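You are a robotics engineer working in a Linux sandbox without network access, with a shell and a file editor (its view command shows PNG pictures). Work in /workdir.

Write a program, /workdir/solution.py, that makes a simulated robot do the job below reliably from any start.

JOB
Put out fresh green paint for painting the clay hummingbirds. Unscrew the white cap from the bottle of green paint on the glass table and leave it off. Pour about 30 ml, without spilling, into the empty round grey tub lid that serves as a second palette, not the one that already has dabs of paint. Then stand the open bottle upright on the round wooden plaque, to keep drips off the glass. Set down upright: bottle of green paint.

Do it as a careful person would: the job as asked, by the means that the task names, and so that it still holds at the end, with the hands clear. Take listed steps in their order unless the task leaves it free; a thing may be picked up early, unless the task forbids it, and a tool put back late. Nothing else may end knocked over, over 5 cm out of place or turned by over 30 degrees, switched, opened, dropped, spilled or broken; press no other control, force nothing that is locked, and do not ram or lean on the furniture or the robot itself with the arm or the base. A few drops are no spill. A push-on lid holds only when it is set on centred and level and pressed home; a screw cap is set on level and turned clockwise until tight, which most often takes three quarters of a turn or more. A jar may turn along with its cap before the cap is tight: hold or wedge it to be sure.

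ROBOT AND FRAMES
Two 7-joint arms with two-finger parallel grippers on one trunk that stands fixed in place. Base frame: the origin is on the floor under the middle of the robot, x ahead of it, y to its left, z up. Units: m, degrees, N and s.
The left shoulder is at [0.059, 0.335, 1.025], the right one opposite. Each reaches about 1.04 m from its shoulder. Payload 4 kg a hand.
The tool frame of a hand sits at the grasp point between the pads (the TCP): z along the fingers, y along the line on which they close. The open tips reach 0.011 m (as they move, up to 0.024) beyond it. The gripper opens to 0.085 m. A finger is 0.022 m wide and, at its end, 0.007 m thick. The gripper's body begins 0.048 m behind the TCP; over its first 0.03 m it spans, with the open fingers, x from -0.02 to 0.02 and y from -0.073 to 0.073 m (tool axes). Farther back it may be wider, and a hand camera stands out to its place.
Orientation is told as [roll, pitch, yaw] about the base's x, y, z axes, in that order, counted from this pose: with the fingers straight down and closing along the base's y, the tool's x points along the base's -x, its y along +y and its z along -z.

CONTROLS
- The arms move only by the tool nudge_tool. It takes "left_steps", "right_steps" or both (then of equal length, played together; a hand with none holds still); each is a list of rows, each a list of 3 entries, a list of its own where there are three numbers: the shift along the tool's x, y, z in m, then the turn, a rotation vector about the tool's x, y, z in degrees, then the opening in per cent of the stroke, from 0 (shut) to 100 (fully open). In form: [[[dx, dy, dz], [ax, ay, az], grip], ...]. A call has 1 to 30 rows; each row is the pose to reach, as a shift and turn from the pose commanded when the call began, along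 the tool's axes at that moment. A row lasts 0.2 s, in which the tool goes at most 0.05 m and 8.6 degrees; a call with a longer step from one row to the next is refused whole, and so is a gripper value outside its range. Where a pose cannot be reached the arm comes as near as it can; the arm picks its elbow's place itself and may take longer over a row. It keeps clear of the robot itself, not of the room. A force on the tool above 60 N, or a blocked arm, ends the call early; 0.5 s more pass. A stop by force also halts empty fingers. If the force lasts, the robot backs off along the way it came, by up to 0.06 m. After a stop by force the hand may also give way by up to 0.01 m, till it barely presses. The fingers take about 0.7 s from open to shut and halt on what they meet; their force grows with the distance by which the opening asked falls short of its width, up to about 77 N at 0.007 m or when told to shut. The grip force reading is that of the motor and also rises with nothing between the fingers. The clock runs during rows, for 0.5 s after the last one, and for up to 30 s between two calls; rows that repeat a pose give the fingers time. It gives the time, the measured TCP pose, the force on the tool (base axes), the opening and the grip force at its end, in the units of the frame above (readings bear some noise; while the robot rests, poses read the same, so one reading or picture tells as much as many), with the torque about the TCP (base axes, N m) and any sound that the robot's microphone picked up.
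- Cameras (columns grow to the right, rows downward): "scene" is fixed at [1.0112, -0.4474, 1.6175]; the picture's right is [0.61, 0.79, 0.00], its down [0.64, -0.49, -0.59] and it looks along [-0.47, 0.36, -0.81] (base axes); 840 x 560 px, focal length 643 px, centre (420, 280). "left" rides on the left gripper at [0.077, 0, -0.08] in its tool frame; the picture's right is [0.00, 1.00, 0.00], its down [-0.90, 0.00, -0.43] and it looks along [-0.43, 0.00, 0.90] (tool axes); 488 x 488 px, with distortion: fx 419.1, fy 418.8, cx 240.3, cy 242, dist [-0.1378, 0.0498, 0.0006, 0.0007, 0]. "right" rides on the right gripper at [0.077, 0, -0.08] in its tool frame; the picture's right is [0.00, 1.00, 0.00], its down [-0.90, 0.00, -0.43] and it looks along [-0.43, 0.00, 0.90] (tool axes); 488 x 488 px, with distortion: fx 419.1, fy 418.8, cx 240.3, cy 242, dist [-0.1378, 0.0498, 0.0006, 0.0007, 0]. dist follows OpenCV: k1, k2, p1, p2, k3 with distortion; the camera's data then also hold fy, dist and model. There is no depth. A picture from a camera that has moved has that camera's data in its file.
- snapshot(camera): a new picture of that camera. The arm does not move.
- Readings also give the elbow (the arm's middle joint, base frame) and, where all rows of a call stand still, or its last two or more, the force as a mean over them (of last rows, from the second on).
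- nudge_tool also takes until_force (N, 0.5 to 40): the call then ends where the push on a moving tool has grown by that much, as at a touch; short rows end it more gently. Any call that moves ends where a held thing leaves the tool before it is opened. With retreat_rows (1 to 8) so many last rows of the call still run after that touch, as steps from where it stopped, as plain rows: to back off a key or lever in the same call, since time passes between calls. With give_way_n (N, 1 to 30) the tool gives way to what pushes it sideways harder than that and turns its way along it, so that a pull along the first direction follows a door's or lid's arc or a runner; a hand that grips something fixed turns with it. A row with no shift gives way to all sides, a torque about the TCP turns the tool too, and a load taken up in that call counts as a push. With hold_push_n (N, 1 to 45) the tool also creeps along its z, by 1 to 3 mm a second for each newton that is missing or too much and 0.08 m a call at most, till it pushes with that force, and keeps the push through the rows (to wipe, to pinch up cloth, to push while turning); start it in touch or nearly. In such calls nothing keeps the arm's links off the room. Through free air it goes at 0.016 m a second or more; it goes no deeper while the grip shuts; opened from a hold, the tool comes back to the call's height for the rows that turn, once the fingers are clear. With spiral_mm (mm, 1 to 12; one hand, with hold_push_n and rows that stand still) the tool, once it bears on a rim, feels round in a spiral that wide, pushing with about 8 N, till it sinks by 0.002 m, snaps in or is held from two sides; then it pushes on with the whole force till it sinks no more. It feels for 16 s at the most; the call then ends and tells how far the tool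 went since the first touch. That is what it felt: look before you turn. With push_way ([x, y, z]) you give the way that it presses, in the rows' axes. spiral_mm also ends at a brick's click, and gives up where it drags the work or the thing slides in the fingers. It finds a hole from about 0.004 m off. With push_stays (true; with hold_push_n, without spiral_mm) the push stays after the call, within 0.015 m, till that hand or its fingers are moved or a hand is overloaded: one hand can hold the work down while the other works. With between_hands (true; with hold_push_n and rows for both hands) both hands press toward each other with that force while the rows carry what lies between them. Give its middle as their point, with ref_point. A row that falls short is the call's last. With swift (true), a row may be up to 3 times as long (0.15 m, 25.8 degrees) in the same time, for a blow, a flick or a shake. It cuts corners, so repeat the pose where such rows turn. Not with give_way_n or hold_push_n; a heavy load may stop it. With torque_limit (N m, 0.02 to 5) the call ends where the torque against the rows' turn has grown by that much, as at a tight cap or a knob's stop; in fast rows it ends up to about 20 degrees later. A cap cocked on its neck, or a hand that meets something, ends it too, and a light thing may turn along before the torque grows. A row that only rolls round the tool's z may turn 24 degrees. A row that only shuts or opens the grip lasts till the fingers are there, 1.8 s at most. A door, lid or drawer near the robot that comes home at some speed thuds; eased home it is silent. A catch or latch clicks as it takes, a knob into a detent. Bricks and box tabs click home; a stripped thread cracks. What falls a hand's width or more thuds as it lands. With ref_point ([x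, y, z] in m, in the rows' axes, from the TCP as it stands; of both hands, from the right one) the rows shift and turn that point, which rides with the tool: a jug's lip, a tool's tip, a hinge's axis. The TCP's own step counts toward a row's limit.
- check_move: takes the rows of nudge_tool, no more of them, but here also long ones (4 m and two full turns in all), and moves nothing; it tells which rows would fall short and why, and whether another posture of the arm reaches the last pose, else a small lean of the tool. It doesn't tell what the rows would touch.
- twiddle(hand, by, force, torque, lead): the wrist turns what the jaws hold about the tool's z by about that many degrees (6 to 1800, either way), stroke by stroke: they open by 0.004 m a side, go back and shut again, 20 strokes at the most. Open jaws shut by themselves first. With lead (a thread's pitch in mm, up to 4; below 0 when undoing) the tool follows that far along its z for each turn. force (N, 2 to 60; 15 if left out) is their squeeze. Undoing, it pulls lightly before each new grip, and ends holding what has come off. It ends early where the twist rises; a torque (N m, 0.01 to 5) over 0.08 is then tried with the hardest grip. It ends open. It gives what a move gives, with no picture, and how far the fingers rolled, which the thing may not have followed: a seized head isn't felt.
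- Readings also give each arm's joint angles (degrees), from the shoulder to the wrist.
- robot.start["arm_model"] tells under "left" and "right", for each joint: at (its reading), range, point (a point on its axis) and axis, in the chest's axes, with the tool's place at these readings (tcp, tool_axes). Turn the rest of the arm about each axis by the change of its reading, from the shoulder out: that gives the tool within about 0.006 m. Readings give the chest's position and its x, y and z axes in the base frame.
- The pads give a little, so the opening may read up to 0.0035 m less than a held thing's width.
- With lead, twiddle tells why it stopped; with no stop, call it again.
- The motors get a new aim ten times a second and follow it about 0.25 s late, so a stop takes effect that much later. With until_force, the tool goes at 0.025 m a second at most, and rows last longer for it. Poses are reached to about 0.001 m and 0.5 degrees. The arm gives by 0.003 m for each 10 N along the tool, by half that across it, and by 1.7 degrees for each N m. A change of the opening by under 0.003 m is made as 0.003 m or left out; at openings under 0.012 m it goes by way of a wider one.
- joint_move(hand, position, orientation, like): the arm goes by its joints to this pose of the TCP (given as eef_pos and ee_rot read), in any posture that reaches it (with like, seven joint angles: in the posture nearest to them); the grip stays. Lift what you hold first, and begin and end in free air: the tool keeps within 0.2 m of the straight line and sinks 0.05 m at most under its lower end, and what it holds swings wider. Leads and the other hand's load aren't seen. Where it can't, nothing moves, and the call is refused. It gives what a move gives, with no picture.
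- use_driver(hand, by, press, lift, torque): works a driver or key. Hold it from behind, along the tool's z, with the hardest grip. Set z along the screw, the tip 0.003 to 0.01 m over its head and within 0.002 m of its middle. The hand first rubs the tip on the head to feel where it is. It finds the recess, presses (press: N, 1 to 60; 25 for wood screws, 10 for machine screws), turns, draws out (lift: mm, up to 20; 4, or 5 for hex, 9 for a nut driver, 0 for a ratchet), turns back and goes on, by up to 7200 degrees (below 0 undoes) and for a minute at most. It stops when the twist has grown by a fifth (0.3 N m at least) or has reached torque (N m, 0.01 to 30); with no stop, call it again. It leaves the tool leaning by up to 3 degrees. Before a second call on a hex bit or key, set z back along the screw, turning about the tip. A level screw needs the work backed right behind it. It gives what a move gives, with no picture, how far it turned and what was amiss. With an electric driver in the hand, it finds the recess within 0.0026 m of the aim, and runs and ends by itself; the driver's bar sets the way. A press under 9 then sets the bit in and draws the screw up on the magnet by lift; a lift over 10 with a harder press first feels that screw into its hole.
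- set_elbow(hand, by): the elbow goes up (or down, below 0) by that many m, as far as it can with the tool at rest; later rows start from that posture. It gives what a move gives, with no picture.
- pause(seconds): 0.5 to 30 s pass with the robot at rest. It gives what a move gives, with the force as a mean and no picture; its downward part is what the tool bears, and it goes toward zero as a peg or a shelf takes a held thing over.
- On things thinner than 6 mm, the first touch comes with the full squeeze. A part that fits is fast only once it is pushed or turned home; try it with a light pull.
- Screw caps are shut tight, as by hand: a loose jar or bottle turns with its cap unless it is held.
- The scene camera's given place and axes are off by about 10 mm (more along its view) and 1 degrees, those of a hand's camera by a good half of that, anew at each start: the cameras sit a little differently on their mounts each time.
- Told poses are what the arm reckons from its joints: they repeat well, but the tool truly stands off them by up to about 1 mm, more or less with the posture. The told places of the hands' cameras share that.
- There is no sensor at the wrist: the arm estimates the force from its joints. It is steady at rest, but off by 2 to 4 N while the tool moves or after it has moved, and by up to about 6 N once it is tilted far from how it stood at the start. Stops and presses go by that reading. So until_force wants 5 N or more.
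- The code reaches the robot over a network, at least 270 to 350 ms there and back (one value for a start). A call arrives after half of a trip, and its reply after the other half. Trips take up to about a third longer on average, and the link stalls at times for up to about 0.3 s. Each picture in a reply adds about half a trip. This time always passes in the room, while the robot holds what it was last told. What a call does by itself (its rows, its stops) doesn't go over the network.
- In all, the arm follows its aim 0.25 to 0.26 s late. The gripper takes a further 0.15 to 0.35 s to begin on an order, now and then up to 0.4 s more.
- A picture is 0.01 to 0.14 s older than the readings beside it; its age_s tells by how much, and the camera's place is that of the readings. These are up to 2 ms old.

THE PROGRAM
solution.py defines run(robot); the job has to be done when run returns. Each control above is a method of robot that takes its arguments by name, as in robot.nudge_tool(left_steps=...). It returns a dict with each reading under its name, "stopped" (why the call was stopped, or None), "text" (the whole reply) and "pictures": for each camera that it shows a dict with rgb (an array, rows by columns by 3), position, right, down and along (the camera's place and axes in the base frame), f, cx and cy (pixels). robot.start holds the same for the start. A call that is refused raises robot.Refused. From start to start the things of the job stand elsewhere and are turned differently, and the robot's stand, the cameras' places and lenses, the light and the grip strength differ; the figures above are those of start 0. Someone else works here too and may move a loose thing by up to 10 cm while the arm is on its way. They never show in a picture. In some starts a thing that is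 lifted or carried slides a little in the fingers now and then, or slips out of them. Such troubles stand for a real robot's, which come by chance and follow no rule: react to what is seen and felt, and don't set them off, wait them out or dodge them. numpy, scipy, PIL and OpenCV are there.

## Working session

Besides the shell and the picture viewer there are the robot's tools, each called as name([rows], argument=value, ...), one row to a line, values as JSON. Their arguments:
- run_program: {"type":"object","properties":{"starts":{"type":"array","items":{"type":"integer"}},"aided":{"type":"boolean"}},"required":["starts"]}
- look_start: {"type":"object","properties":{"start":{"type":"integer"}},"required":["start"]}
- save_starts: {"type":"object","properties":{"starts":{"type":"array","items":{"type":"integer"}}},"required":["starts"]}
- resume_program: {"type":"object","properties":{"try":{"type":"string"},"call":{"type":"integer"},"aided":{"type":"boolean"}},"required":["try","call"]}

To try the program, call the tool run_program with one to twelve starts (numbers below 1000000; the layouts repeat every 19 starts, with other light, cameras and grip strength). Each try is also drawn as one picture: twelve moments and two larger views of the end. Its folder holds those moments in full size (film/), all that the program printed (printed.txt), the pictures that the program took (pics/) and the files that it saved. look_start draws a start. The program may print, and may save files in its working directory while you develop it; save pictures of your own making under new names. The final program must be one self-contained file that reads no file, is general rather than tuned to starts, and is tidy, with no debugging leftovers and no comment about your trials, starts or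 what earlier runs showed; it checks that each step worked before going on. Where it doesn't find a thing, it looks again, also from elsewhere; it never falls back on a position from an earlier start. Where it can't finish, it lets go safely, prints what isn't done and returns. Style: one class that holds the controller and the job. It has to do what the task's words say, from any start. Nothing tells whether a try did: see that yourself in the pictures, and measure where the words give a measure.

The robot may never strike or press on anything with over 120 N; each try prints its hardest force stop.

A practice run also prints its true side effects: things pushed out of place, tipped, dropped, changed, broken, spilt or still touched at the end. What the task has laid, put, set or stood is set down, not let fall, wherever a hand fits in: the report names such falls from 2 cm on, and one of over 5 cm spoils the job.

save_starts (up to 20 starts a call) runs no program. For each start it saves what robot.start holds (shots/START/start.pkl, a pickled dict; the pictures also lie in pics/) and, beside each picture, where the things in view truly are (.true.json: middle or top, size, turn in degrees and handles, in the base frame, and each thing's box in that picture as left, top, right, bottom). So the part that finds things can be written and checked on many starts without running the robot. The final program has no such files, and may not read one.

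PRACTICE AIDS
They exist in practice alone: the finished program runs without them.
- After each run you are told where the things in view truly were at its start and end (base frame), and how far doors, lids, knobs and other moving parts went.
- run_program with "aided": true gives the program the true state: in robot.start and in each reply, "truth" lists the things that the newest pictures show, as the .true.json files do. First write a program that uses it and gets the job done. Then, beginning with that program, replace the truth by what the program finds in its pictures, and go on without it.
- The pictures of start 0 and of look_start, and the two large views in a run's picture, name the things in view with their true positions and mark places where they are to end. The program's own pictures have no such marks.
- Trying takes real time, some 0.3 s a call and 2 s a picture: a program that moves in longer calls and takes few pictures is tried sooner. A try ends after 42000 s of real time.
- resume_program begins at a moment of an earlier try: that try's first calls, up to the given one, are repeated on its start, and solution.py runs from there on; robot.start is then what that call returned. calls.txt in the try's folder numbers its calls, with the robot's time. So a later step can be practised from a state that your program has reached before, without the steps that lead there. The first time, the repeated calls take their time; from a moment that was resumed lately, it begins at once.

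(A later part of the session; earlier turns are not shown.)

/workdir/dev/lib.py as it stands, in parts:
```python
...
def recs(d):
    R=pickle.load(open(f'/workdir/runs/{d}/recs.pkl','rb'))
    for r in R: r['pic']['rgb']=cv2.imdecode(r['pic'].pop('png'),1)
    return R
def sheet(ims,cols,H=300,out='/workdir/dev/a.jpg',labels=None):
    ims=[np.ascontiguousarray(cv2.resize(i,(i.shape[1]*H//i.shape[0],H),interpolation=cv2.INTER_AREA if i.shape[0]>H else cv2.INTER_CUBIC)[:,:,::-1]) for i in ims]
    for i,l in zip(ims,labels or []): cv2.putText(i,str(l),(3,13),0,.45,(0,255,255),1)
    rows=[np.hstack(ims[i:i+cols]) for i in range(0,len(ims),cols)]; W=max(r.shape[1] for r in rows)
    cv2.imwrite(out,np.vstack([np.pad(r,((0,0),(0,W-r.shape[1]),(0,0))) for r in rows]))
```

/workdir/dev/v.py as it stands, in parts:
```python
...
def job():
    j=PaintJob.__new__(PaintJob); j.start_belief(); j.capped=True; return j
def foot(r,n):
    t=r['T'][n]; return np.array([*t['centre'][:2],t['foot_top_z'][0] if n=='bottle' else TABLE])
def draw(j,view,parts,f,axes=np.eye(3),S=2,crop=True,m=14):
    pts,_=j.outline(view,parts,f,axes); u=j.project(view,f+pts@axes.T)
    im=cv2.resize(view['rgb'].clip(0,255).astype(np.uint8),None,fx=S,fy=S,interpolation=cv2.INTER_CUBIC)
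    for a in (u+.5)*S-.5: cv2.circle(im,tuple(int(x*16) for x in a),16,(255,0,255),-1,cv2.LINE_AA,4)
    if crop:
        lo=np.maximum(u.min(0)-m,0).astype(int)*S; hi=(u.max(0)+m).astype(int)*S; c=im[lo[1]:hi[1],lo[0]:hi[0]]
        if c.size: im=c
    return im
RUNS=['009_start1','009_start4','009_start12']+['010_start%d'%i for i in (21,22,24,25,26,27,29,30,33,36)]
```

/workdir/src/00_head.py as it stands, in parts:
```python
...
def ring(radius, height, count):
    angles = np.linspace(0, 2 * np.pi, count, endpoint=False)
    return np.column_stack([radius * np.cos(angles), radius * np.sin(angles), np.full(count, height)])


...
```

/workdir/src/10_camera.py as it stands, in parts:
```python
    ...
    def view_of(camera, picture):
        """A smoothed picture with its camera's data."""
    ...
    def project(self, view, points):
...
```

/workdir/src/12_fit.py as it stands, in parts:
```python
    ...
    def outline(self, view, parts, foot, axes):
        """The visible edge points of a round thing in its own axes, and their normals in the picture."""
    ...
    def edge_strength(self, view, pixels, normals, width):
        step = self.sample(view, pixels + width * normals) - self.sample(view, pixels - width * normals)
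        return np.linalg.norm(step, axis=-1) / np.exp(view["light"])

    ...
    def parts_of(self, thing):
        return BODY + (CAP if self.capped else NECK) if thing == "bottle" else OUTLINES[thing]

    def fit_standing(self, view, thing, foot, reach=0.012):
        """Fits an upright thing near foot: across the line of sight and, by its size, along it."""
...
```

```bash
cd /workdir; cat src/20_motion.py dev/skel.py dev/lib.py dev/v.py
```

```text
    # ------------------------------------------------------------------ motion

    def call(self, control, **arguments):
        self.state = getattr(self.robot, control)(**arguments)
        return self.state

    def pose(self, hand):
        axes = Rotation.from_euler("xyz", self.state[hand + "_ee_rot"], degrees=True).as_matrix()
        return np.array(self.state[hand + "_eef_pos"], float), axes @ FINGERS_DOWN

    def follow(self, hand, poses, **options):
        """Plays the poses as rows. Returns why it was stopped, or None."""
        for first in range(0, len(poses), 30):
            place, axes = self.pose(hand)
            rows = [[(axes.T @ (p - place)).tolist(), turn_between(axes, r).tolist(), self.grips[hand]]
                    for p, r in poses[first:first + 30]]
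            stopped = self.call("nudge_tool", **{hand + "_steps": rows}, **options)["stopped"]
            if stopped:
                return stopped
        return None

    def line(self, hand, place, axes, step, degrees):
        """Poses on the straight way to a pose, eased at both ends."""
        start, start_axes = self.pose(hand)
        spin = turn_between(start_axes, axes)
        rows = int(max(np.linalg.norm(place - start) / step, np.linalg.norm(spin) / degrees)) + 2
        shares = np.cumsum(np.minimum(np.minimum(np.arange(rows), np.arange(rows)[::-1]) + 0.5, 1.0))
        return [(start + (place - start) * s, start_axes @ turn(spin, s)) for s in shares / shares[-1]]

    def is_at(self, hand, place, axes, within=0.004):
        now, now_axes = self.pose(hand)
        return np.linalg.norm(now - place) < within and np.linalg.norm(turn_between(now_axes, axes)) < 2.5

    def move(self, hand, place, axes=None, step=0.035, degrees=7.0):
        """A straight move that has to arrive."""
        axes = self.pose(hand)[1] if axes is None else axes
        for _ in range(2):
            stopped = self.follow(hand, self.line(hand, place, axes, step, degrees))
            if stopped:
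                raise RuntimeError(f"the {hand} hand was stopped: {stopped}")
            if self.is_at(hand, place, axes):
                return
        raise RuntimeError(f"the {hand} hand does not reach {np.round(place, 3)}")

    def rise(self, hand, z):
        """Takes an empty hand up to a height, drawing it in where the arm would be too short."""
        place, axes = self.pose(hand)
        if place[2] < z - 0.01:
            place = at_height(place, z)
            while self.stretch(hand, place, axes) > 0.70:
                place = place + 0.01 * level(bearing(self.shoulders[hand] - place))
            self.follow(hand, self.line(hand, place, axes, 0.035, 7.0))

    def travel(self, hand, place, axes):
        """Brings an empty hand to a pose by way of the free air over the things."""
        clear = TABLE + 0.26
        self.rise(hand, clear)
        above = at_height(place, max(place[2], clear))
        while self.stretch(hand, above, axes) > 0.71:
            above = above + 0.01 * level(bearing(self.shoulders[hand] - above))
        angles = Rotation.from_matrix(axes @ FINGERS_DOWN).as_euler("xyz", degrees=True)
        try:
            self.call("joint_move", hand=hand, position=above.tolist(), orientation=angles.tolist(),
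                      like=[0, 45, 0, 90, 0, 0, 0])
        except self.robot.Refused:
            self.move(hand, above, axes)
        if not self.is_at(hand, place, axes):
            self.move(hand, place, axes)

    def grip(self, hand, opening):
        self.grips[hand] = opening
        self.call("nudge_tool", **{hand + "_steps": [[[0, 0, 0], [0, 0, 0], opening]]})

    def holds(self, hand, thing):
        """Whether the fingers are shut on something as wide as the thing."""
        width = 2 * RADIUS[thing]
        return (width - 0.008 < self.state[hand + "_opening"] < width + 0.004
                and self.grips[hand] / 100 * 0.085 < width - 0.01)

    def lower_to_touch(self, hand, expected):
        """Lowers the hand till what it holds stands. Returns how far above the expected height it did."""
        place, axes = self.pose(hand)
        for _ in range(4):
            rows = self.line(hand, at_height(place, expected - 0.008), axes, 0.002, 5.0)
            stopped = self.follow(hand, rows, until_force=6.0)
            if not stopped or self.pose(hand)[0][2] < expected + 0.004:
                break
        return self.pose(hand)[0][2] - expected

    # ---------------------------------------------------------------- planning

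    def stretch(self, hand, place, axes):
        """The distance from the shoulder to the wrist at a pose of the tool."""
        return np.linalg.norm(place - 0.31 * axes[:, 2] - self.shoulders[hand], axis=-1)

    def strain(self, hand, poses):
        """0 for poses in easy reach, growing toward the arm's limits, infinite past them."""
        spans = np.array([self.stretch(hand, *pose) for pose in poses])
        if spans.max() > 0.728 or spans.min() < 0.27:
            return np.inf
        return (max(spans.max() - 0.66, 0) / 0.06) ** 2 + (max(0.36 - spans.min(), 0) / 0.06) ** 2

    @staticmethod
    def grasp_pose(foot, heading, back=0.0, up=0.0, pitch=GRASP_PITCH):
        """The pose that holds a bottle standing at foot, or one on the way there."""
        return foot + (GRASP_HEIGHT + up) * UP - (GRASP_DEPTH + back) * level(heading), pointing(heading, pitch)

    def plan_heading(self, hand, foot):
        """The cost and the heading of the best side grasp at foot."""
        radial = bearing(foot - self.shoulders[hand])
        outward = 1 if hand == "right" else -1
        options = []
        for heading in radial + outward * np.arange(-25, 46, 5):
            poses = [self.grasp_pose(foot, heading, *way) for way in ((0, 0), (0.06, 0.02), (0.09, 0.13, 30))]
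            options.append((self.strain(hand, poses) + ((heading - 0.7 * radial) / 40) ** 2, heading))
        return min(options)

    def free_spots(self, clearances):
        """Places on the front strip of the glass that keep these distances from the known things."""
        x, y = np.meshgrid(self.front + np.arange(-0.01, 0.101, 0.01), np.arange(-0.46, 0.501, 0.01))
        spots = np.column_stack([x.ravel(), y.ravel(), np.full(x.size, TABLE)])
        for thing, clearance in clearances.items():
            if thing in self.places:
                spots = spots[apart(spots, self.places[thing]) > RADIUS[thing] + clearance]
        return spots

    def plan_standing(self, hand, cost):
        """The free spot for the bottle with the least cost that the hand reaches, and its heading."""
        spots = self.free_spots({"lid": 0.045, "plaque": 0.045, "cap": 0.07})
        costs = np.array([cost(spot) for spot in spots])
        for index in np.argsort(costs):
            strain, heading = self.plan_heading(hand, spots[index])
            if np.isfinite(costs[index]) and strain < 2.5:
                return spots[index], heading
        raise RuntimeError("there is no free spot for the bottle in reach")

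    def cap_strain(self, hand, foot):
        return self.strain(hand, [(foot + (CAP_GRASP_HEIGHT + 0.04) * UP, FINGERS_DOWN)])

    def camera_pose(self, target, heading, elevation, distance):
        """The pose in which a hand's camera looks at the target along a heading, from this high and far."""
        axes = pointing(heading, elevation - 25.5)
        eye = target - distance * pointing(heading, elevation)[:, 2]
        return eye - axes @ [0.077, 0.0, -0.081], axes

    @staticmethod
    def pour_pose(lid, toward, tilt, in_hand):
        """The lowest safe pose with the bottle tilted toward a heading and its lip over the lid's middle.

        in_hand is the bottle's foot and its axes in the tool frame: x away from the palm, z to the mouth.
        toward is that heading together with the side of the hand that it lies on, +1 for the left.
        """
        heading, side = toward
        foot, bottle_axes = in_hand
        ahead = level(heading - 90 * side)
        axes = turn(ahead, -side * tilt) @ np.column_stack([ahead, np.cross(UP, ahead), UP]) @ bottle_axes.T
        lip = axes @ (foot + bottle_axes @ [0, side * MOUTH_RADIUS, BOTTLE_HEIGHT])
        heel = axes @ (foot + bottle_axes @ [0, side * RADIUS["bottle"], 0])
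        lowest = min((HAND @ axes.T)[:, 2].min(), heel[2], lip[2])
        return at_height(lid - lip, TABLE + CARRY_HEIGHT - lowest), axes

    def nominal_in_hand(self):
        place, axes = self.grasp_pose(np.zeros(3), 0.0)
        return -axes.T @ place, axes.T

    def plan_pour(self, hand):
        """The cost, the way to tilt and the other hand's watching pose of the best pour.

        Both hands keep as far as they can out of the low space behind the lid, where other things stand.
        """
        lid, side = self.places["lid"], 1 if hand == "right" else -1
        in_hand = self.nominal_in_hand()
        free = max(lid[0], self.front + 0.12)

        def intrusion(points):
            return np.max(np.maximum(points[:, 0] - free, 0) * (points[:, 2] < TABLE + 0.16)) / 0.03

        options = []
        for heading in side * np.arange(85, 161, 5):
            poses = [self.pour_pose(lid, (heading, side), tilt, in_hand) for tilt in (0, 60, 90, 120)]
            heel = lid - BOTTLE_HEIGHT * level(heading)
            cost = self.strain(hand, poses) + intrusion(heel[None]) ** 2 + ((side * heading - 115) / 40) ** 2
            for swing in (-30, -20, -10, 0, 10):
                for distance in (0.27, 0.31, 0.35, 0.40):
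                    place, axes = self.camera_pose(lid + 0.015 * UP, heading + side * swing + 180, 46, distance)
                    watching = (self.strain(OTHER[hand], [(place, axes)]) + intrusion(place + HAND @ axes.T) ** 2
                                + 5 * (distance - 0.27) + ((swing + 10) / 30) ** 2)
                    options.append((cost + watching, (heading, side), (place, axes)))
        return min(options, key=lambda option: option[0])

import pickle
class Dev(PaintJob):
    def __init__(s,robot):
        s.robot=robot; s.state=robot.start; s.grips={'left':OPEN,'right':OPEN}; s.places={}
        s.shoulders={h:np.array(robot.start['arm_model'][h]['point'][1])+robot.start['chest position'] for h in OTHER}
        s.log=open('log.txt','w'); s.recs=[]; s.T={}; s.upd(robot.start)
    def upd(s,r):
        for t in r['truth']:
            n={'bottle of green paint':'bottle','spare tub lid':'lid','round wooden plaque':'plaque'}.get(t['name'])
            if n:
                if n in s.T and np.linalg.norm(np.subtract(s.T[n]['centre'],t['centre']))>.004 and not (n=='bottle' and (s.grips['right']<90 or 'cap' in s.places)): s.p('MOVED',n,s.T[n]['centre'],t['centre'],t['tilt']); print('MOVED',n,s.state['clock'])
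                s.T[n]=t; s.places[n]=at_height(t['centre'],TABLE)
    def p(s,*a): print(*a,file=s.log,flush=True)
    def show(s,tag,h):
        r=s.state; s.p(tag,'t',r['clock'],r[h+'_eef_pos'],r[h+'_ee_rot'],'F',r[h+'_ft_force'],'op',r[h+'_opening'],r[h+'_finger_force'],'q',r[h+'_joint angles'],r['stopped'])
    def snap(s,c,tag):
        r=s.robot.snapshot(camera=c); s.upd(r); p=dict(r['pictures'][c]); p['png']=cv2.imencode('.png',p.pop('rgb'))[1]
        s.recs.append(dict(tag=tag,cam=c,pic=p,truth=r['truth'],T=dict(s.T),state={k:v for k,v in s.state.items() if k.startswith(('left','right','clock'))}))
        if s.grips['right']<90:
            pl,ax=s.pose('right'); b=s.T['bottle']; s.p('   inhand',tag,np.round(ax.T@(b['centre']-pl),4),b['tilt'],round(np.degrees(np.arccos((ax@s.nominal_in_hand()[1])[2,2])),1))
        return r['pictures'][c]
    def go(s):
        H,C='right','left'; vs=[]; s.mounts={k:np.zeros(6) for k in('left','right','scene')}
        for h,y in(('left',.22),('right',-.22)):
            s.travel(h,*s.camera_pose(np.array([.74,y,TABLE]),0,64,.56)); s.show('survey',h); vs.append(s.view_of(h,s.snap(h,'survey')))
        s.snap('scene','survey')
        s.front=s.find_front(vs); s.p('front',s.front)
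        c,hd=s.plan_heading(H,s.places['bottle']); s.p('heading',c,hd)
        s.travel(H,*s.grasp_pose(s.places['bottle'],hd,.09,.13,30)); s.show('pre',H)
        for k in range(3):
            b=s.places['bottle']; s.snap(H,'pre')
            if apart(b,s.places['bottle'])>.005:
                c,hd=s.plan_heading(H,s.places['bottle']); s.move(H,*s.grasp_pose(s.places['bottle'],hd,.09,.13,30)); continue
            s.move(H,*s.grasp_pose(b,hd,.06,.02)); s.snap(H,'near'); s.show('near',H)
            if apart(b,s.places['bottle'])>.005: s.move(H,*s.grasp_pose(b,hd,.09,.13,30)); continue
            s.move(H,*s.grasp_pose(b,hd),step=.02); s.snap(H,'at')
            if apart(b,s.places['bottle'])>.005: s.move(H,*s.grasp_pose(b,hd,.06,.02));s.move(H,*s.grasp_pose(b,hd,.09,.13,30)); continue
            break
        s.grip(H,ON_BOTTLE); s.show('grip',H); s.snap(H,'held')
        if s.cap_strain(C,b)>.5:
            spot,hd2=s.plan_standing(H,lambda q:s.cap_strain(C,q)+apart(q,b)/.2); s.p('spot',spot,hd2,s.cap_strain(C,spot))
            s.move(H,*s.grasp_pose(b,hd,0,CARRY_HEIGHT),step=.01); s.snap(H,'lifted')
            s.move(H,*s.grasp_pose(spot,hd2,0,CARRY_HEIGHT),step=.02,degrees=3); s.snap(H,'carried'); s.show('carried',H)
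            s.p('touch',s.lower_to_touch(H,TABLE+GRASP_HEIGHT)); s.show('down',H); s.snap(H,'down'); hd=hd2
        b=s.places['bottle']; rad=bearing(b-s.shoulders[C])
        s.grip(C,AROUND_CAP)
        s.travel(C,b+(CAP_GRASP_HEIGHT+.04)*UP,pointing(hd-80,90)); s.show('cap1',C); s.snap(C,'cap')
        s.move(C,b+(CAP_GRASP_HEIGHT+.04)*UP,pointing(hd,90)); s.snap(C,'cap')
        s.move(C,b+(CAP_GRASP_HEIGHT+.04)*UP,pointing(hd+80,90)); s.show('cap2',C); s.snap(C,'cap')
        s.move(C,b+(CAP_GRASP_HEIGHT+.04)*UP,pointing(hd,90))
        s.move(C,b+CAP_GRASP_HEIGHT*UP,step=.012); s.snap(H,'capgrip')
        for k in range(3):
            r=s.call('twiddle',hand=C,by=-720,force=30,lead=-3); s.show('tw %s %s'%(r['fingers rolled'],r['strokes']),C)
            if r['stopped'] and 'off' in r['stopped']: break
        s.grips[C]=SHUT; pl,ax=s.pose(C); s.move(C,pl+.025*UP,step=.01); s.snap(H,'uncapped'); s.show('up',C)
        spots=s.free_spots({'lid':.06,'plaque':.06,'bottle':.11})
        spots=spots[spots[:,1]>b[1]+.08]
        spot=min(spots,key=lambda q:s.strain(C,[(q+.12*UP,FINGERS_DOWN)])+apart(q,b)/.1); s.p('capspot',spot)
        s.move(C,at_height(spot,pl[2]+.025)); s.move(C,spot+.04*UP); s.show('over',C)
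        s.p('touch',s.lower_to_touch(C,TABLE+CAP_GRASP_HEIGHT-CAP_FOOT)); s.show('capdown',C); s.grip(C,AROUND_CAP); s.rise(C,TABLE+.12); s.snap(C,'capdown'); s.snap(H,'open')
        s.places['cap']=spot; s.grip(C,OPEN)
        c,toward,watch=s.plan_pour(H); s.p('pour',c,toward,watch[0])
        s.travel(C,*watch); s.show('watch',C); s.snap(C,'watch')
        ih=s.nominal_in_hand(); pp=lambda t:s.pour_pose(s.places['lid'],toward,t,ih)
        s.move(H,s.pose(H)[0]+CARRY_HEIGHT*UP,step=.01); s.snap(H,'lifted')
        s.move(H,*pp(0),step=.02,degrees=3); s.show('p0',H); s.snap(C,'pour0'); s.snap(H,'pour0')
        s.follow(H,[pp(t) for t in np.arange(3,79,3)]); s.snap(H,'pour66'); s.show('p66',H)
        t=78
        def area():
            p=s.snap(C,'pour'); im=rect(p,s.places['lid'],.744).astype(float)
            m=((im[...,1]>1.6*im[...,0])&(im[...,1]>1.5*im[...,2])).astype(np.uint8)
            g=np.arange(-.08,.08,.0005); m[np.hypot(*np.meshgrid(g,g))>.06]=0
            cs=cv2.findContours(m,0,1)[0]
            return max([cv2.contourArea(c) for c in cs]+[0])*.0025
        A=0
        while t<125 and A<60:
            A0=A; A=area(); s.p('tilt',t,s.state['clock'],round(A,1))
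            if A>=60: break
            d=3 if A<1 else (1.3 if A-A0<9 else 0); t+=d
            if d: s.follow(H,[pp(t)]*8)
            else: s.call('pause',seconds=1.5)
        s.follow(H,[pp(x) for x in np.arange(t-5,40,-5)]); s.p('back',s.state['clock'],area()); s.snap(H,'pour40')
        s.call('pause',seconds=3)
        s.follow(H,[pp(x) for x in np.arange(36,-1,-4)])
        q=s.places['plaque']; c,hd=s.plan_heading(H,q); s.p('plaque heading',c,hd)
        s.move(H,*s.grasp_pose(q+[-.0,.12,0],hd,0,CARRY_HEIGHT),step=.02,degrees=3); s.p('final',area())
        s.travel(C,*s.camera_pose(q+.04*UP,-70,45,.42)); s.show('watch2',C); s.snap(C,'plaque0'); q=s.places['plaque']
        s.move(H,*s.grasp_pose(q,hd,0,CARRY_HEIGHT),step=.02,degrees=3); s.snap(C,'plaque1'); s.snap(H,'plaque1')
        s.p('touch',s.lower_to_touch(H,TABLE+GRASP_HEIGHT+PLAQUE_HEIGHT)); s.show('down',H)
        s.grip(H,OPEN); q=q+PLAQUE_HEIGHT*UP
        s.move(H,*s.grasp_pose(q,hd,.06,.02),step=.02); s.snap(H,'near2'); s.move(H,*s.grasp_pose(q,hd,.09,.13,30)); s.snap(H,'end'); s.snap(C,'end'); s.show('end',H)
def proj(p,X):
    X=np.asarray(X,float); M=np.array([p['right'],p['down'],p['along']])
    c=(X-np.array(p['position']))@M.T
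    x,y=c[...,0]/c[...,2],c[...,1]/c[...,2]
    k1,k2,p1,p2,k3=p['dist'];r=x*x+y*y;g=1+k1*r+k2*r*r
    return np.stack([p['f']*x*g+p['cx'],p['fy']*y*g+p['cy']],-1)
def rect(p,c,z,half=.08,res=.0005):
    g=np.arange(-half,half,res); X,Y=np.meshgrid(c[0]+g,c[1]+g,indexing='ij')
    u=proj(p,np.stack([X,Y,np.full_like(X,z)],-1)).astype(np.float32)
    return cv2.remap(p['rgb'],u[...,0],u[...,1],cv2.INTER_LINEAR)
def run(robot):
    d=Dev(robot)
    try: d.go()
    except Exception as e:
        import traceback; d.p(traceback.format_exc()); print('EXC',str(e)[:200]); d.show('exc','left'); d.show('exc','right')
    pickle.dump(d.recs,open('recs.pkl','wb'))
import pickle,cv2,numpy as np,json
from scipy.spatial.transform import Rotation as Rot
R0=np.diag([-1.,1,-1])
def rot(e): return Rot.from_euler('xyz',e,degrees=True).as_matrix()@R0
def start(i): return pickle.load(open(f'/workdir/shots/{i}/start.pkl','rb'))
def truth(i): return {x['name']:x for x in json.load(open(f'/workdir/shots/{i}/pics/000_scene.true.json'))['things'][::-1]}
def proj(p,X):
    X=np.asarray(X,float); M=np.array([p['right'],p['down'],p['along']])
    c=(X-np.array(p['position']))@M.T
    x,y=c[...,0]/c[...,2],c[...,1]/c[...,2]
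    if 'dist' in p:
        k1,k2,p1,p2,k3=p['dist'];r=x*x+y*y;g=1+k1*r+k2*r*r+k3*r**3
        x,y=x*g+2*p1*x*y+p2*(r+2*x*x),y*g+p1*(r+2*y*y)+2*p2*x*y
    return np.stack([p['f']*x+p['cx'],p.get('fy',p['f'])*y+p['cy']],-1)
def load(f):
    p=json.load(open(f[:-4]+'.json')); p={k:(np.array(v) if isinstance(v,list) else v) for k,v in p.items()}
    p['rgb']=cv2.imread(f)[:,:,::-1].copy(); return p
def rect(p,c,z,half=.08,res=.0005):
    g=np.arange(-half,half,res); X,Y=np.meshgrid(c[0]+g,c[1]+g,indexing='ij')
    u=proj(p,np.stack([X,Y,np.full_like(X,z)],-1)).astype(np.float32)
    return cv2.remap(p['rgb'],u[...,0],u[...,1],cv2.INTER_LINEAR)
def recs(d):
    R=pickle.load(open(f'/workdir/runs/{d}/recs.pkl','rb'))
    for r in R: r['pic']['rgb']=cv2.imdecode(r['pic'].pop('png'),1)
    return R
def sheet(ims,cols,H=300,out='/workdir/dev/a.jpg',labels=None):
    ims=[np.ascontiguousarray(cv2.resize(i,(i.shape[1]*H//i.shape[0],H),interpolation=cv2.INTER_AREA if i.shape[0]>H else cv2.INTER_CUBIC)[:,:,::-1]) for i in ims]
    for i,l in zip(ims,labels or []): cv2.putText(i,str(l),(3,13),0,.45,(0,255,255),1)
    rows=[np.hstack(ims[i:i+cols]) for i in range(0,len(ims),cols)]; W=max(r.shape[1] for r in rows)
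    cv2.imwrite(out,np.vstack([np.pad(r,((0,0),(0,W-r.shape[1]),(0,0))) for r in rows]))
from lib import *
import glob,time
def build(extra=''):
    src=open('/workdir/src/00_head.py').read()+'\nclass PaintJob:\n'+''.join(open(f).read() for f in sorted(glob.glob('/workdir/src/[1-8]*.py')))
    G={}; exec(compile(src+extra,'job','exec'),G); return G
G=build(); globals().update({k:v for k,v in G.items() if k[0]!='_'})
def job():
    j=PaintJob.__new__(PaintJob); j.start_belief(); j.capped=True; return j
def foot(r,n):
    t=r['T'][n]; return np.array([*t['centre'][:2],t['foot_top_z'][0] if n=='bottle' else TABLE])
def draw(j,view,parts,f,axes=np.eye(3),S=2,crop=True,m=14):
    pts,_=j.outline(view,parts,f,axes); u=j.project(view,f+pts@axes.T)
    im=cv2.resize(view['rgb'].clip(0,255).astype(np.uint8),None,fx=S,fy=S,interpolation=cv2.INTER_CUBIC)
    for a in (u+.5)*S-.5: cv2.circle(im,tuple(int(x*16) for x in a),16,(255,0,255),-1,cv2.LINE_AA,4)
    if crop:
        lo=np.maximum(u.min(0)-m,0).astype(int)*S; hi=(u.max(0)+m).astype(int)*S; c=im[lo[1]:hi[1],lo[0]:hi[0]]
        if c.size: im=c
    return im
RUNS=['009_start1','009_start4','009_start12']+['010_start%d'%i for i in (21,22,24,25,26,27,29,30,33,36)]
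```

```bash
cd /workdir/dev; cat t1.py; cat > t2.py <<'E'
from v import *
R=recs('010_start24')
print([(r['tag'],r['cam']) for r in R])
print(R[0]['T'])
seen={};ims=[];L=[]
for r in R:
    k=(r['tag'],r['cam'])
    if k in seen and r['tag'] not in('cap',): continue
    seen[k]=1
    if r['cam']=='scene':continue
    ims.append(r['pic']['rgb']);L.append(k)
sheet(ims,6,280,labels=L)
E
python t2.py
```

```text
from v import *
R=recs('010_start24'); j=job(); ims=[];L=[]
for tag,th,cap in(('near','bottle',1),('held','bottle',1),('open','bottle',0),('near2','bottle',0),('cap','cap',1),('watch','lid',1),('survey','plaque',1)):
    r=[r for r in R if r['tag']==tag and (tag!='survey' or r['cam']=='right')][0]; v=j.view_of(r['cam'],r['pic']); j.capped=cap
    f0=foot(r,'bottle' if th=='cap' else th); t=time.time(); f,s=j.fit_standing(v,th,f0)
    print(tag,np.round((f-f0)*1e3,1),round(s,2),round(time.time()-t,2)); ims.append(draw(j,v,j.parts_of(th),f,S=3))
sheet(ims,4,560)
[('survey', 'left'), ('survey', 'right'), ('survey', 'scene'), ('pre', 'right'), ('near', 'right'), ('at', 'right'), ('held', 'right'), ('lifted', 'right'), ('carried', 'right'), ('down', 'right'), ('cap', 'left'), ('cap', 'left'), ('cap', 'left'), ('capgrip', 'right'), ('uncapped', 'right'), ('capdown', 'left'), ('open', 'right'), ('watch', 'left'), ('lifted', 'right'), ('pour0', 'left'), ('pour0', 'right'), ('pour66', 'right'), ('pour', 'left'), ('pour', 'left'), ('pour', 'left'), ('pour', 'left'), ('pour', 'left'), ('pour', 'left'), ('pour', 'left'), ('pour', 'left'), ('pour', 'left'), ('pour', 'left'), ('pour', 'left'), ('pour', 'left'), ('pour', 'left'), ('pour', 'left'), ('pour40', 'right'), ('pour', 'left'), ('plaque0', 'left'), ('plaque1', 'left'), ('plaque1', 'right'), ('near2', 'right'), ('end', 'right'),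 ('end', 'left')]
{'bottle': {'name': 'bottle of green paint', 'centre': [0.674, -0.033, 0.801], 'size': [0.046, 0.046, 0.123], 'yaw': 139.0, 'tilt': 0, 'foot_top_z': [0.74, 0.863]}, 'lid': {'name': 'spare tub lid', 'centre': [0.761, 0.254, 0.745], 'size': [0.126, 0.126, 0.009], 'yaw': -109.0, 'tilt': 0, 'foot_top_z': [0.74, 0.749]}, 'plaque': {'name': 'round wooden plaque', 'centre': [0.81, -0.143, 0.746], 'size': [0.09, 0.09, 0.012], 'yaw': 156.0, 'tilt': 0, 'foot_top_z': [0.74, 0.752]}}
```

View /workdir/dev/a.jpg

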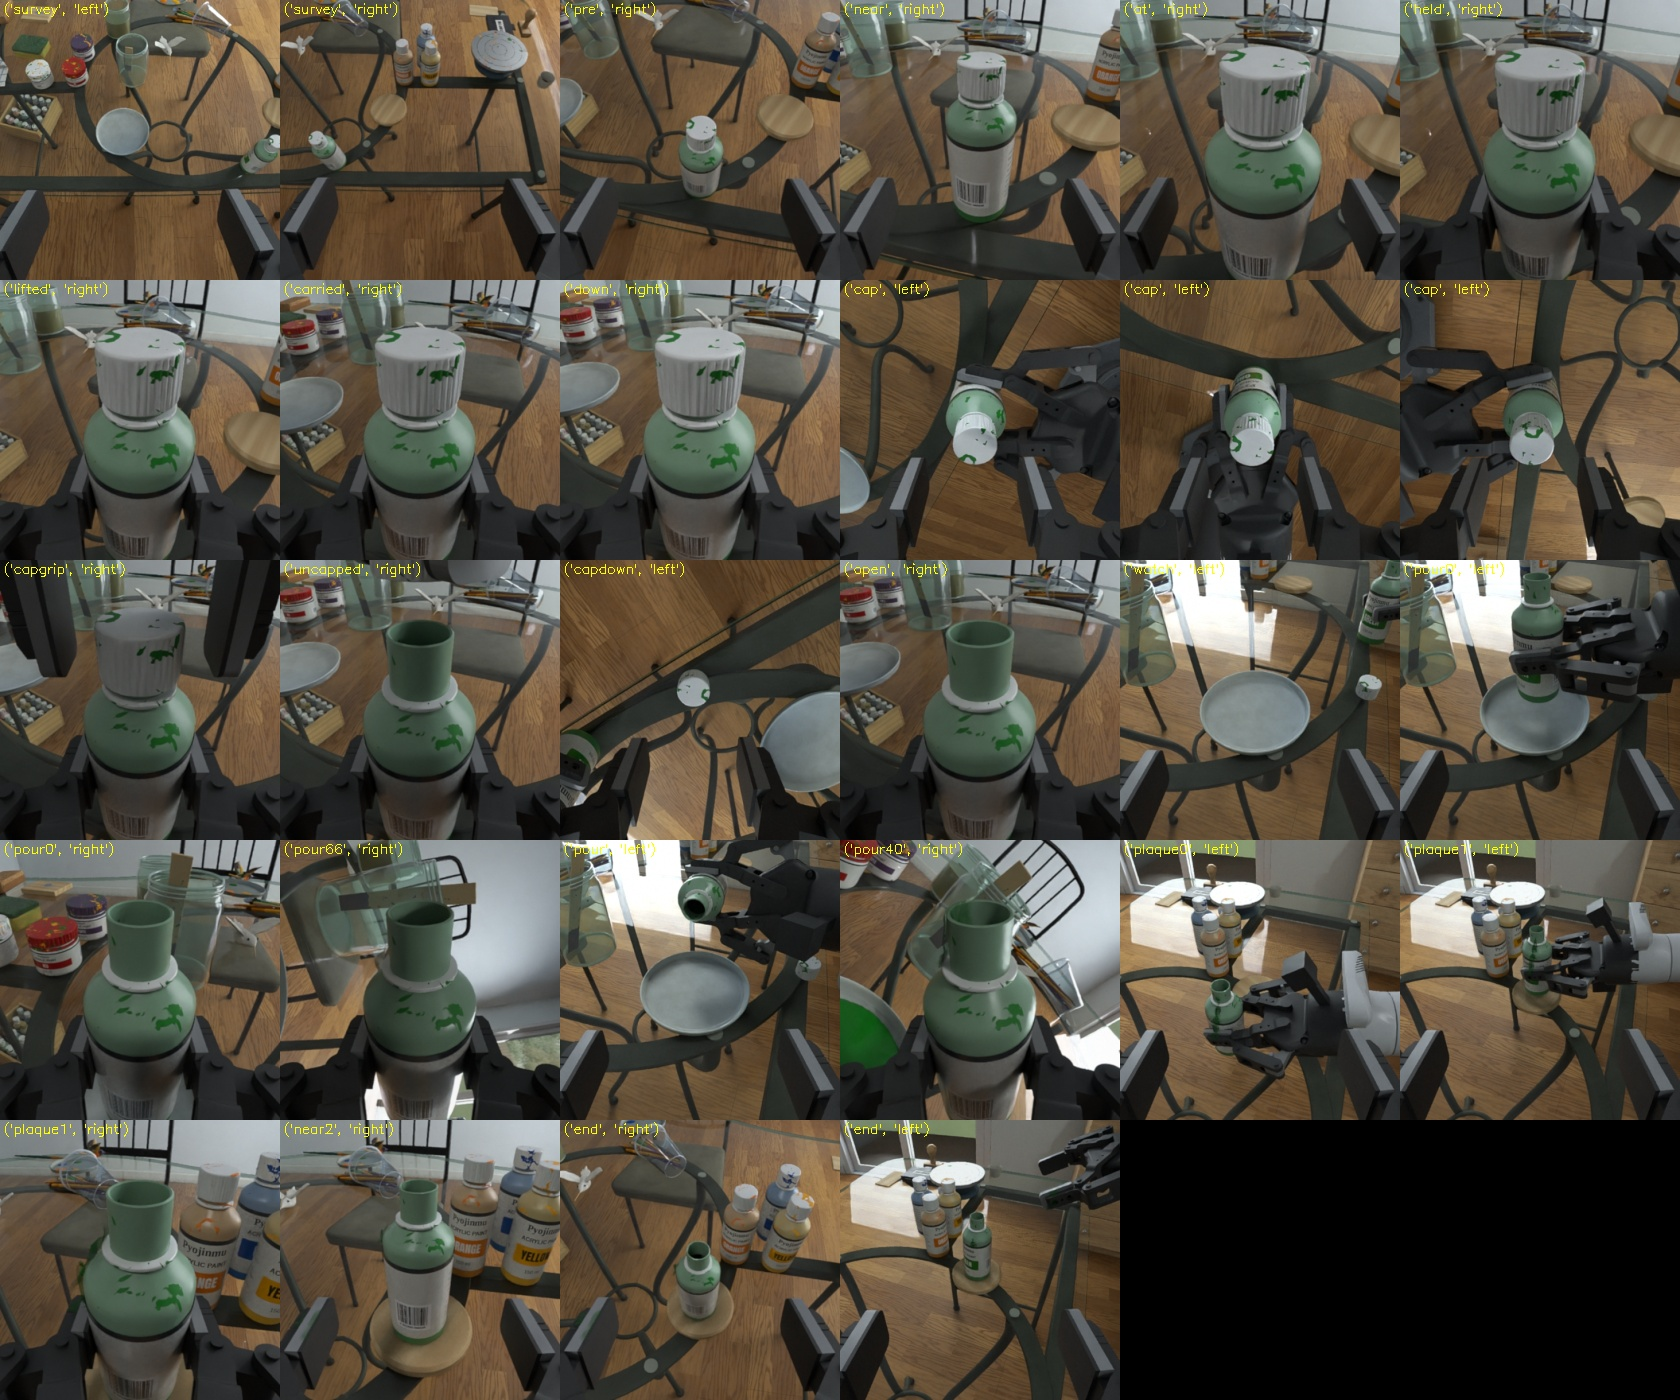

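```bash
cd /workdir/dev; cat > t3.py <<'E'
from v import *
j=job(); ims=[];L=[]
for run,tag,cap in(('010_start24','open',0),('010_start26','held',1),('010_start26','near2',0)):
    R=recs(run)
    r=[r for r in R if r['tag']==tag][0]; v=j.view_of(r['cam'],r['pic']); j.capped=cap
    f0=foot(r,'bottle'); f,s=j.fit_standing(v,'bottle',f0)
    print(tag,np.round((f-f0)*1e3,1),round(s,2)); ims.append(draw(j,v,j.parts_of('bottle'),f,S=3))
sheet(ims,4,1000)
print([ (t['name'],t['size']) for t in r['truth'] if 'green' in t['name'] or 'cap' in t['name']])
E
python t3.py; nproc
```

```text
open [ 8.1 -0.3  0.6] 0.63
held [-5.7 -1.   2.3] 0.46
near2 [-5.3  2.1  1.7] 0.74
[('bottle of green paint', [0.046, 0.046, 0.123]), ('bottle cap', [0.027, 0.027, 0.019]), ('bottle cap', [0.027, 0.027, 0.019]), ('bottle cap', [0.027, 0.027, 0.019]), ('bottle cap', [0.027, 0.027, 0.019])]
2
```

View /workdir/dev/a.jpg

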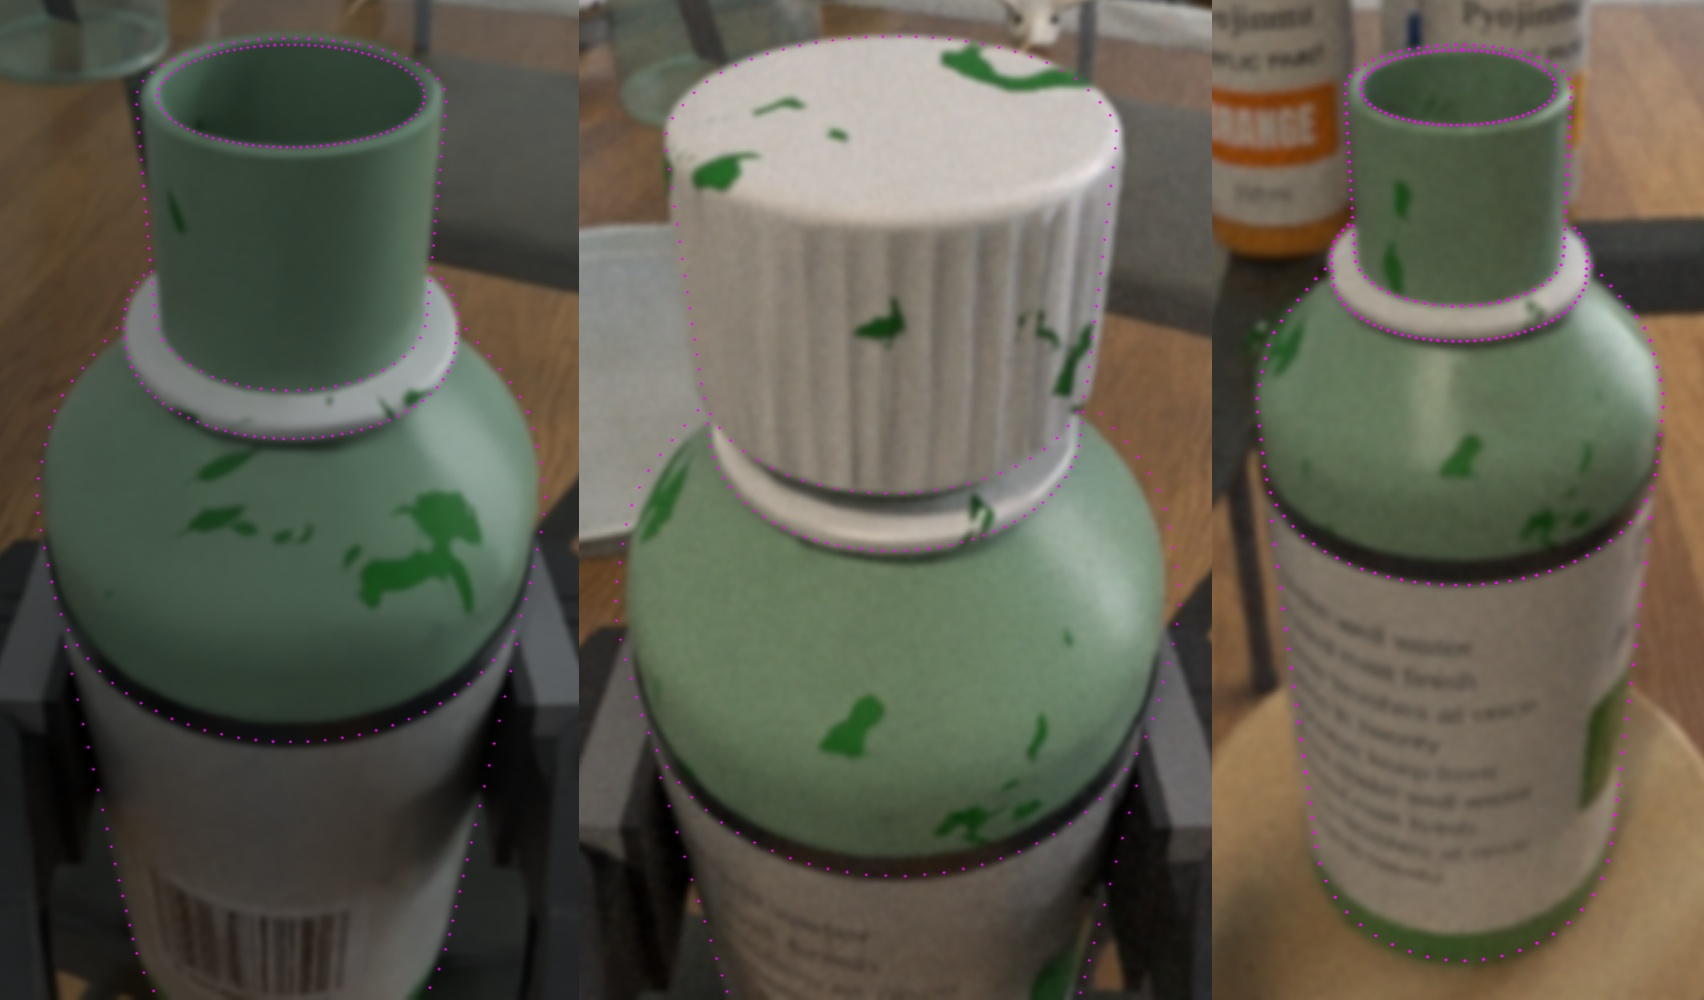

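```bash
cd /workdir/dev; cat > ba.py <<'E'
from v import *
from scipy.optimize import least_squares
import scipy.sparse as sp, sys
j=job()
P0=dict(rf=.0215,hf=.003,rb=.0227,hb=.078,h1=.087,r2=.021,h2=.092,r3=.0165,h3=.098,r4=.012,h4=.1015,rc=.0134,hc0=.102,hc1=.1045,rk=.0135,hk0=.107,hk1=.125,rk2=.0125,hk2=.126,rn=.0107,hn0=.1045,hn1=.123,ri=.0095,
 lr0=.060,lr1=.063,lh=.009,lh0=.001,pr=.045,ph0=.002,ph1=.010,pr2=.043)
K=list(P0)
def parts(P,what):
    g=type('o',(),P)
    B=[[(g.rf,0),(g.rb,g.hf),(g.rb,g.hb)],[(g.rb,g.hb),(g.rb,g.h1),(g.r2,g.h2),(g.r3,g.h3),(g.r4,g.h4)],[(g.rc,g.hc0),(g.rc,g.hc1)]]
    return {'capped':B+[[(g.rk,g.hk0),(g.rk,g.hk1),(g.rk2,g.hk2)]],'open':B+[[(g.rn,g.hn0),(g.rn,g.hn1)],[(g.ri,g.hn1)]],
     'lid':[[(g.lr0,g.lh0),(g.lr1,g.lh)]],'plaque':[[(g.pr,g.ph0),(g.pr,g.ph1),(g.pr2,.012)]]}[what]
def hulls(v,ps,f):
    out=[]
    for part in ps:
        u=j.project(v,f+np.vstack([ring(r,h,72) for r,h in part])); o=cv2.convexHull(u.astype(np.float32),returnPoints=False).ravel(); u=u[o]
        s=np.roll(u,-1,0)-u; n=s[:,::-1]*[1,-1]/(np.linalg.norm(s,axis=1)[:,None]+1e-9); out.append((n,(n*u).sum(1)))
    return out
def edges(v,ps,f):
    pts,n=j.outline(v,ps,f,np.eye(3)); u=j.project(v,f+pts); o=np.arange(-4,4.01,.25)
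    s=np.nan_to_num(j.edge_strength(v,u+o[:,None,None]*n,n,1.0))
    k=(s*np.exp(-(o[:,None]/5)**2)).argmax(0); k=s.argmax(0); ok=(s.max(0)>.07)&(k>2)&(k<len(o)-3)
    d=np.array([np.abs((u@nn.T-c).max(1)) for nn,c in hulls(v,ps,f)])
    return (u+o[k][:,None]*n)[ok],(len(ps)-1-(d[::-1]+np.arange(len(ps))[:,None]*.1).argmin(0))[ok]
items=[]
for ri,run in enumerate(RUNS):
    if run.endswith('22'): continue
    for r in recs(run):
        if r['cam']=='scene': continue
        v=j.view_of(r['cam'],r['pic']); t=r['tag']; c=[]
        if t in('pre','near','held'): c=[('bottle','capped')]
        if t in('open','near2') or (t=='end' and r['cam']=='right'): c=[('bottle','open')]
        if t=='cap': c=[('bottle','capped')]
        if t=='watch': c=[('lid','lid')]
        if t=='survey': c=[('lid','lid')] if r['cam']=='left' else [('plaque','plaque')]
        if t=='pre': c+=[('plaque','plaque')]
        for n,w in c:
            if r['T'][n]['tilt']>0: continue
            f0=foot(r,n); u=j.project(v,f0)
            if w in('lid','plaque') and (np.abs(u-244).max()>200): continue
            j.capped=w=='capped'; f,s=j.fit_standing(v,n,f0)
            if s>.4: items.append(dict(run=ri,cam=r['cam'],v=v,w=w,f0=f0,f=f,tag=t,n=n))
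print(len(items),flush=True)
ms=sorted({(i['run'],i['cam']) for i in items}); nK=len(K)
x=np.concatenate([[P0[k] for k in K],np.zeros(6*len(ms)),np.zeros(3*len(items))])
def setm(x,i):
    m=nK+6*ms.index((i['run'],i['cam'])); j.belief[j.slots[i['cam']]]=x[m:m+6]; return m
for it in range(3):
    P=dict(zip(K,x))
    for k,i in enumerate(items):
        setm(x,i); o=nK+6*len(ms)+3*k
        i['e'],i['p']=edges(i['v'],parts(P,i['w']),i['f'] if it==0 else i['f0']+x[o:o+3])
    def res(x):
        P=dict(zip(K,x)); out=[]
        for k,i in enumerate(items):
            setm(x,i); o=nK+6*len(ms)+3*k; H=hulls(i['v'],parts(P,i['w']),i['f0']+x[o:o+3]); r=np.zeros(len(i['e']))
            for p,(n,c) in enumerate(H):
                s=i['p']==p; r[s]=(i['e'][s]@n.T-c).max(1)
            out.append(np.sign(r)*np.sqrt(np.log1p((r/(3 if it==0 else .6))**2))*.35)
        return np.concatenate(out+[(x[:nK]-[P0[k] for k in K])/.0015,x[nK:nK+6*len(ms)]/np.tile([.004]*3+[.007]*3,len(ms)),x[nK+6*len(ms):]/.0005])
    S=sp.lil_matrix((len(res(x)),len(x)),dtype=int); a=0
    for k,i in enumerate(items):
        m=setm(x,i); o=nK+6*len(ms)+3*k; b=a+len(i['e']); S[a:b,:nK]=1; S[a:b,m:m+6]=1; S[a:b,o:o+3]=1; a=b
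    for k in range(len(x)): S[a+k,k]=1
    x=least_squares(res,x,jac_sparsity=S,x_scale=.001,diff_step=None,max_nfev=12).x
    print({k:round(v*1e3,2) for k,v in zip(K,x)},flush=True)
M=x[nK:nK+6*len(ms)].reshape(-1,6); print('mount mean',M.mean(0).round(4),'sd',M.std(0).round(4))
D=x[nK+6*len(ms):].reshape(-1,3)
for t in sorted({(i['tag'],i['w']) for i in items}):
    s=[(i['tag'],i['w'])==t for i in items]; print(t,sum(s),(D[s].mean(0)*1e3).round(1),(D[s].std(0)*1e3).round(1))
pickle.dump({(RUNS[a],b):m for (a,b),m in zip(ms,M)},open('mounts.pkl','wb'))
E
time python ba.py
```

```text
140
{'rf': np.float64(21.81), 'hf': np.float64(4.43), 'rb': np.float64(22.87), 'hb': np.float64(77.91), 'h1': np.float64(87.51), 'r2': np.float64(21.46), 'h2': np.float64(91.87), 'r3': np.float64(16.46), 'h3': np.float64(98.05), 'r4': np.float64(12.0), 'h4': np.float64(101.5), 'rc': np.float64(13.6), 'hc0': np.float64(102.81), 'hc1': np.float64(104.09), 'rk': np.float64(13.92), 'hk0': np.float64(107.76), 'hk1': np.float64(125.5), 'rk2': np.float64(13.09), 'hk2': np.float64(126.94), 'rn': np.float64(10.65), 'hn0': np.float64(104.39), 'hn1': np.float64(123.51), 'ri': np.float64(9.61), 'lr0': np.float64(59.46), 'lr1': np.float64(63.26), 'lh': np.float64(7.28), 'lh0': np.float64(1.38), 'pr': np.float64(44.25), 'ph0': np.float64(3.53), 'ph1': np.float64(10.91), 'pr2': np.float64(43.54)}
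{'rf': np.float64(21.44), 'hf': np.float64(8.62), 'rb': np.float64(22.96), 'hb': np.float64(78.42), 'h1': np.float64(87.84), 'r2': np.float64(22.24), 'h2': np.float64(91.03), 'r3': np.float64(16.87), 'h3': np.float64(97.6), 'r4': np.float64(12.0), 'h4': np.float64(101.5), 'rc': np.float64(13.51), 'hc0': np.float64(103.09), 'hc1': np.float64(104.26), 'rk': np.float64(14.01), 'hk0': np.float64(108.24), 'hk1': np.float64(125.12), 'rk2': np.float64(13.52), 'hk2': np.float64(126.98), 'rn': np.float64(10.6), 'hn0': np.float64(104.62), 'hn1': np.float64(123.75), 'ri': np.float64(9.52), 'lr0': np.float64(59.45), 'lr1': np.float64(63.37), 'lh': np.float64(6.94), 'lh0': np.float64(1.41), 'pr': np.float64(44.52), 'ph0': np.float64(2.5), 'ph1': np.float64(11.35), 'pr2': np.float64(43.96)}
{'rf': np.float64(21.23), 'hf': np.float64(9.29), 'rb': np.float64(22.91), 'hb': np.float64(78.58), 'h1': np.float64(88.03), 'r2': np.float64(22.37), 'h2': np.float64(90.7), 'r3': np.float64(17.13), 'h3': np.float64(97.33), 'r4': np.float64(12.0), 'h4': np.float64(101.5), 'rc': np.float64(13.38), 'hc0': np.float64(103.05), 'hc1': np.float64(104.4), 'rk': np.float64(13.98), 'hk0': np.float64(108.29), 'hk1': np.float64(124.6), 'rk2': np.float64(13.55), 'hk2': np.float64(126.93), 'rn': np.float64(10.51), 'hn0': np.float64(104.64), 'hn1': np.float64(123.73), 'ri': np.float64(9.46), 'lr0': np.float64(59.48), 'lr1': np.float64(63.32), 'lh': np.float64(6.87), 'lh0': np.float64(1.4), 'pr': np.float64(44.57), 'ph0': np.float64(2.33), 'ph1': np.float64(11.26), 'pr2': np.float64(43.96)}
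mount mean [ 0.0002  0.0016 -0.0002  0.0002 -0.001   0.0014] sd [0.0035 0.0034 0.005  0.0054 0.0066 0.0043]
('cap', 'capped') 29 [ 0.3  0.2 -0. ] [0.7 0.8 0.3]
('end', 'open') 12 [-0.3  0.  -0.1] [0.2 0.2 0.2]
('held', 'capped') 11 [ 0.2  0.1 -0. ] [0.2 0.4 0.2]
('near', 'capped') 12 [0.1 0.  0.2] [0.1 0.2 0.1]
('near2', 'open') 12 [-0.1  0.1  0.3] [0.2 0.3 0.1]
('open', 'open') 11 [ 0.3 -0.1 -0.1] [0.2 0.2 0.3]
('pre', 'capped') 12 [-0.1 -0.1 -0.1] [0.1 0.2 0.1]
('pre', 'plaque') 5 [-0.1 -0.1  0. ] [0.2 0.3 0.1]
('survey', 'lid') 12 [ 0.  -0.1  0. ] [0.1 0.2 0.1]
('survey', 'plaque') 12 [0.1 0.  0. ] [0.2 0.2 0.1]
('watch', 'lid') 12 [-0.   0.1 -0. ] [0.5 0.6 0.3]
real	1m53.197s
user	2m3.613s
sys	0m1.132s
```

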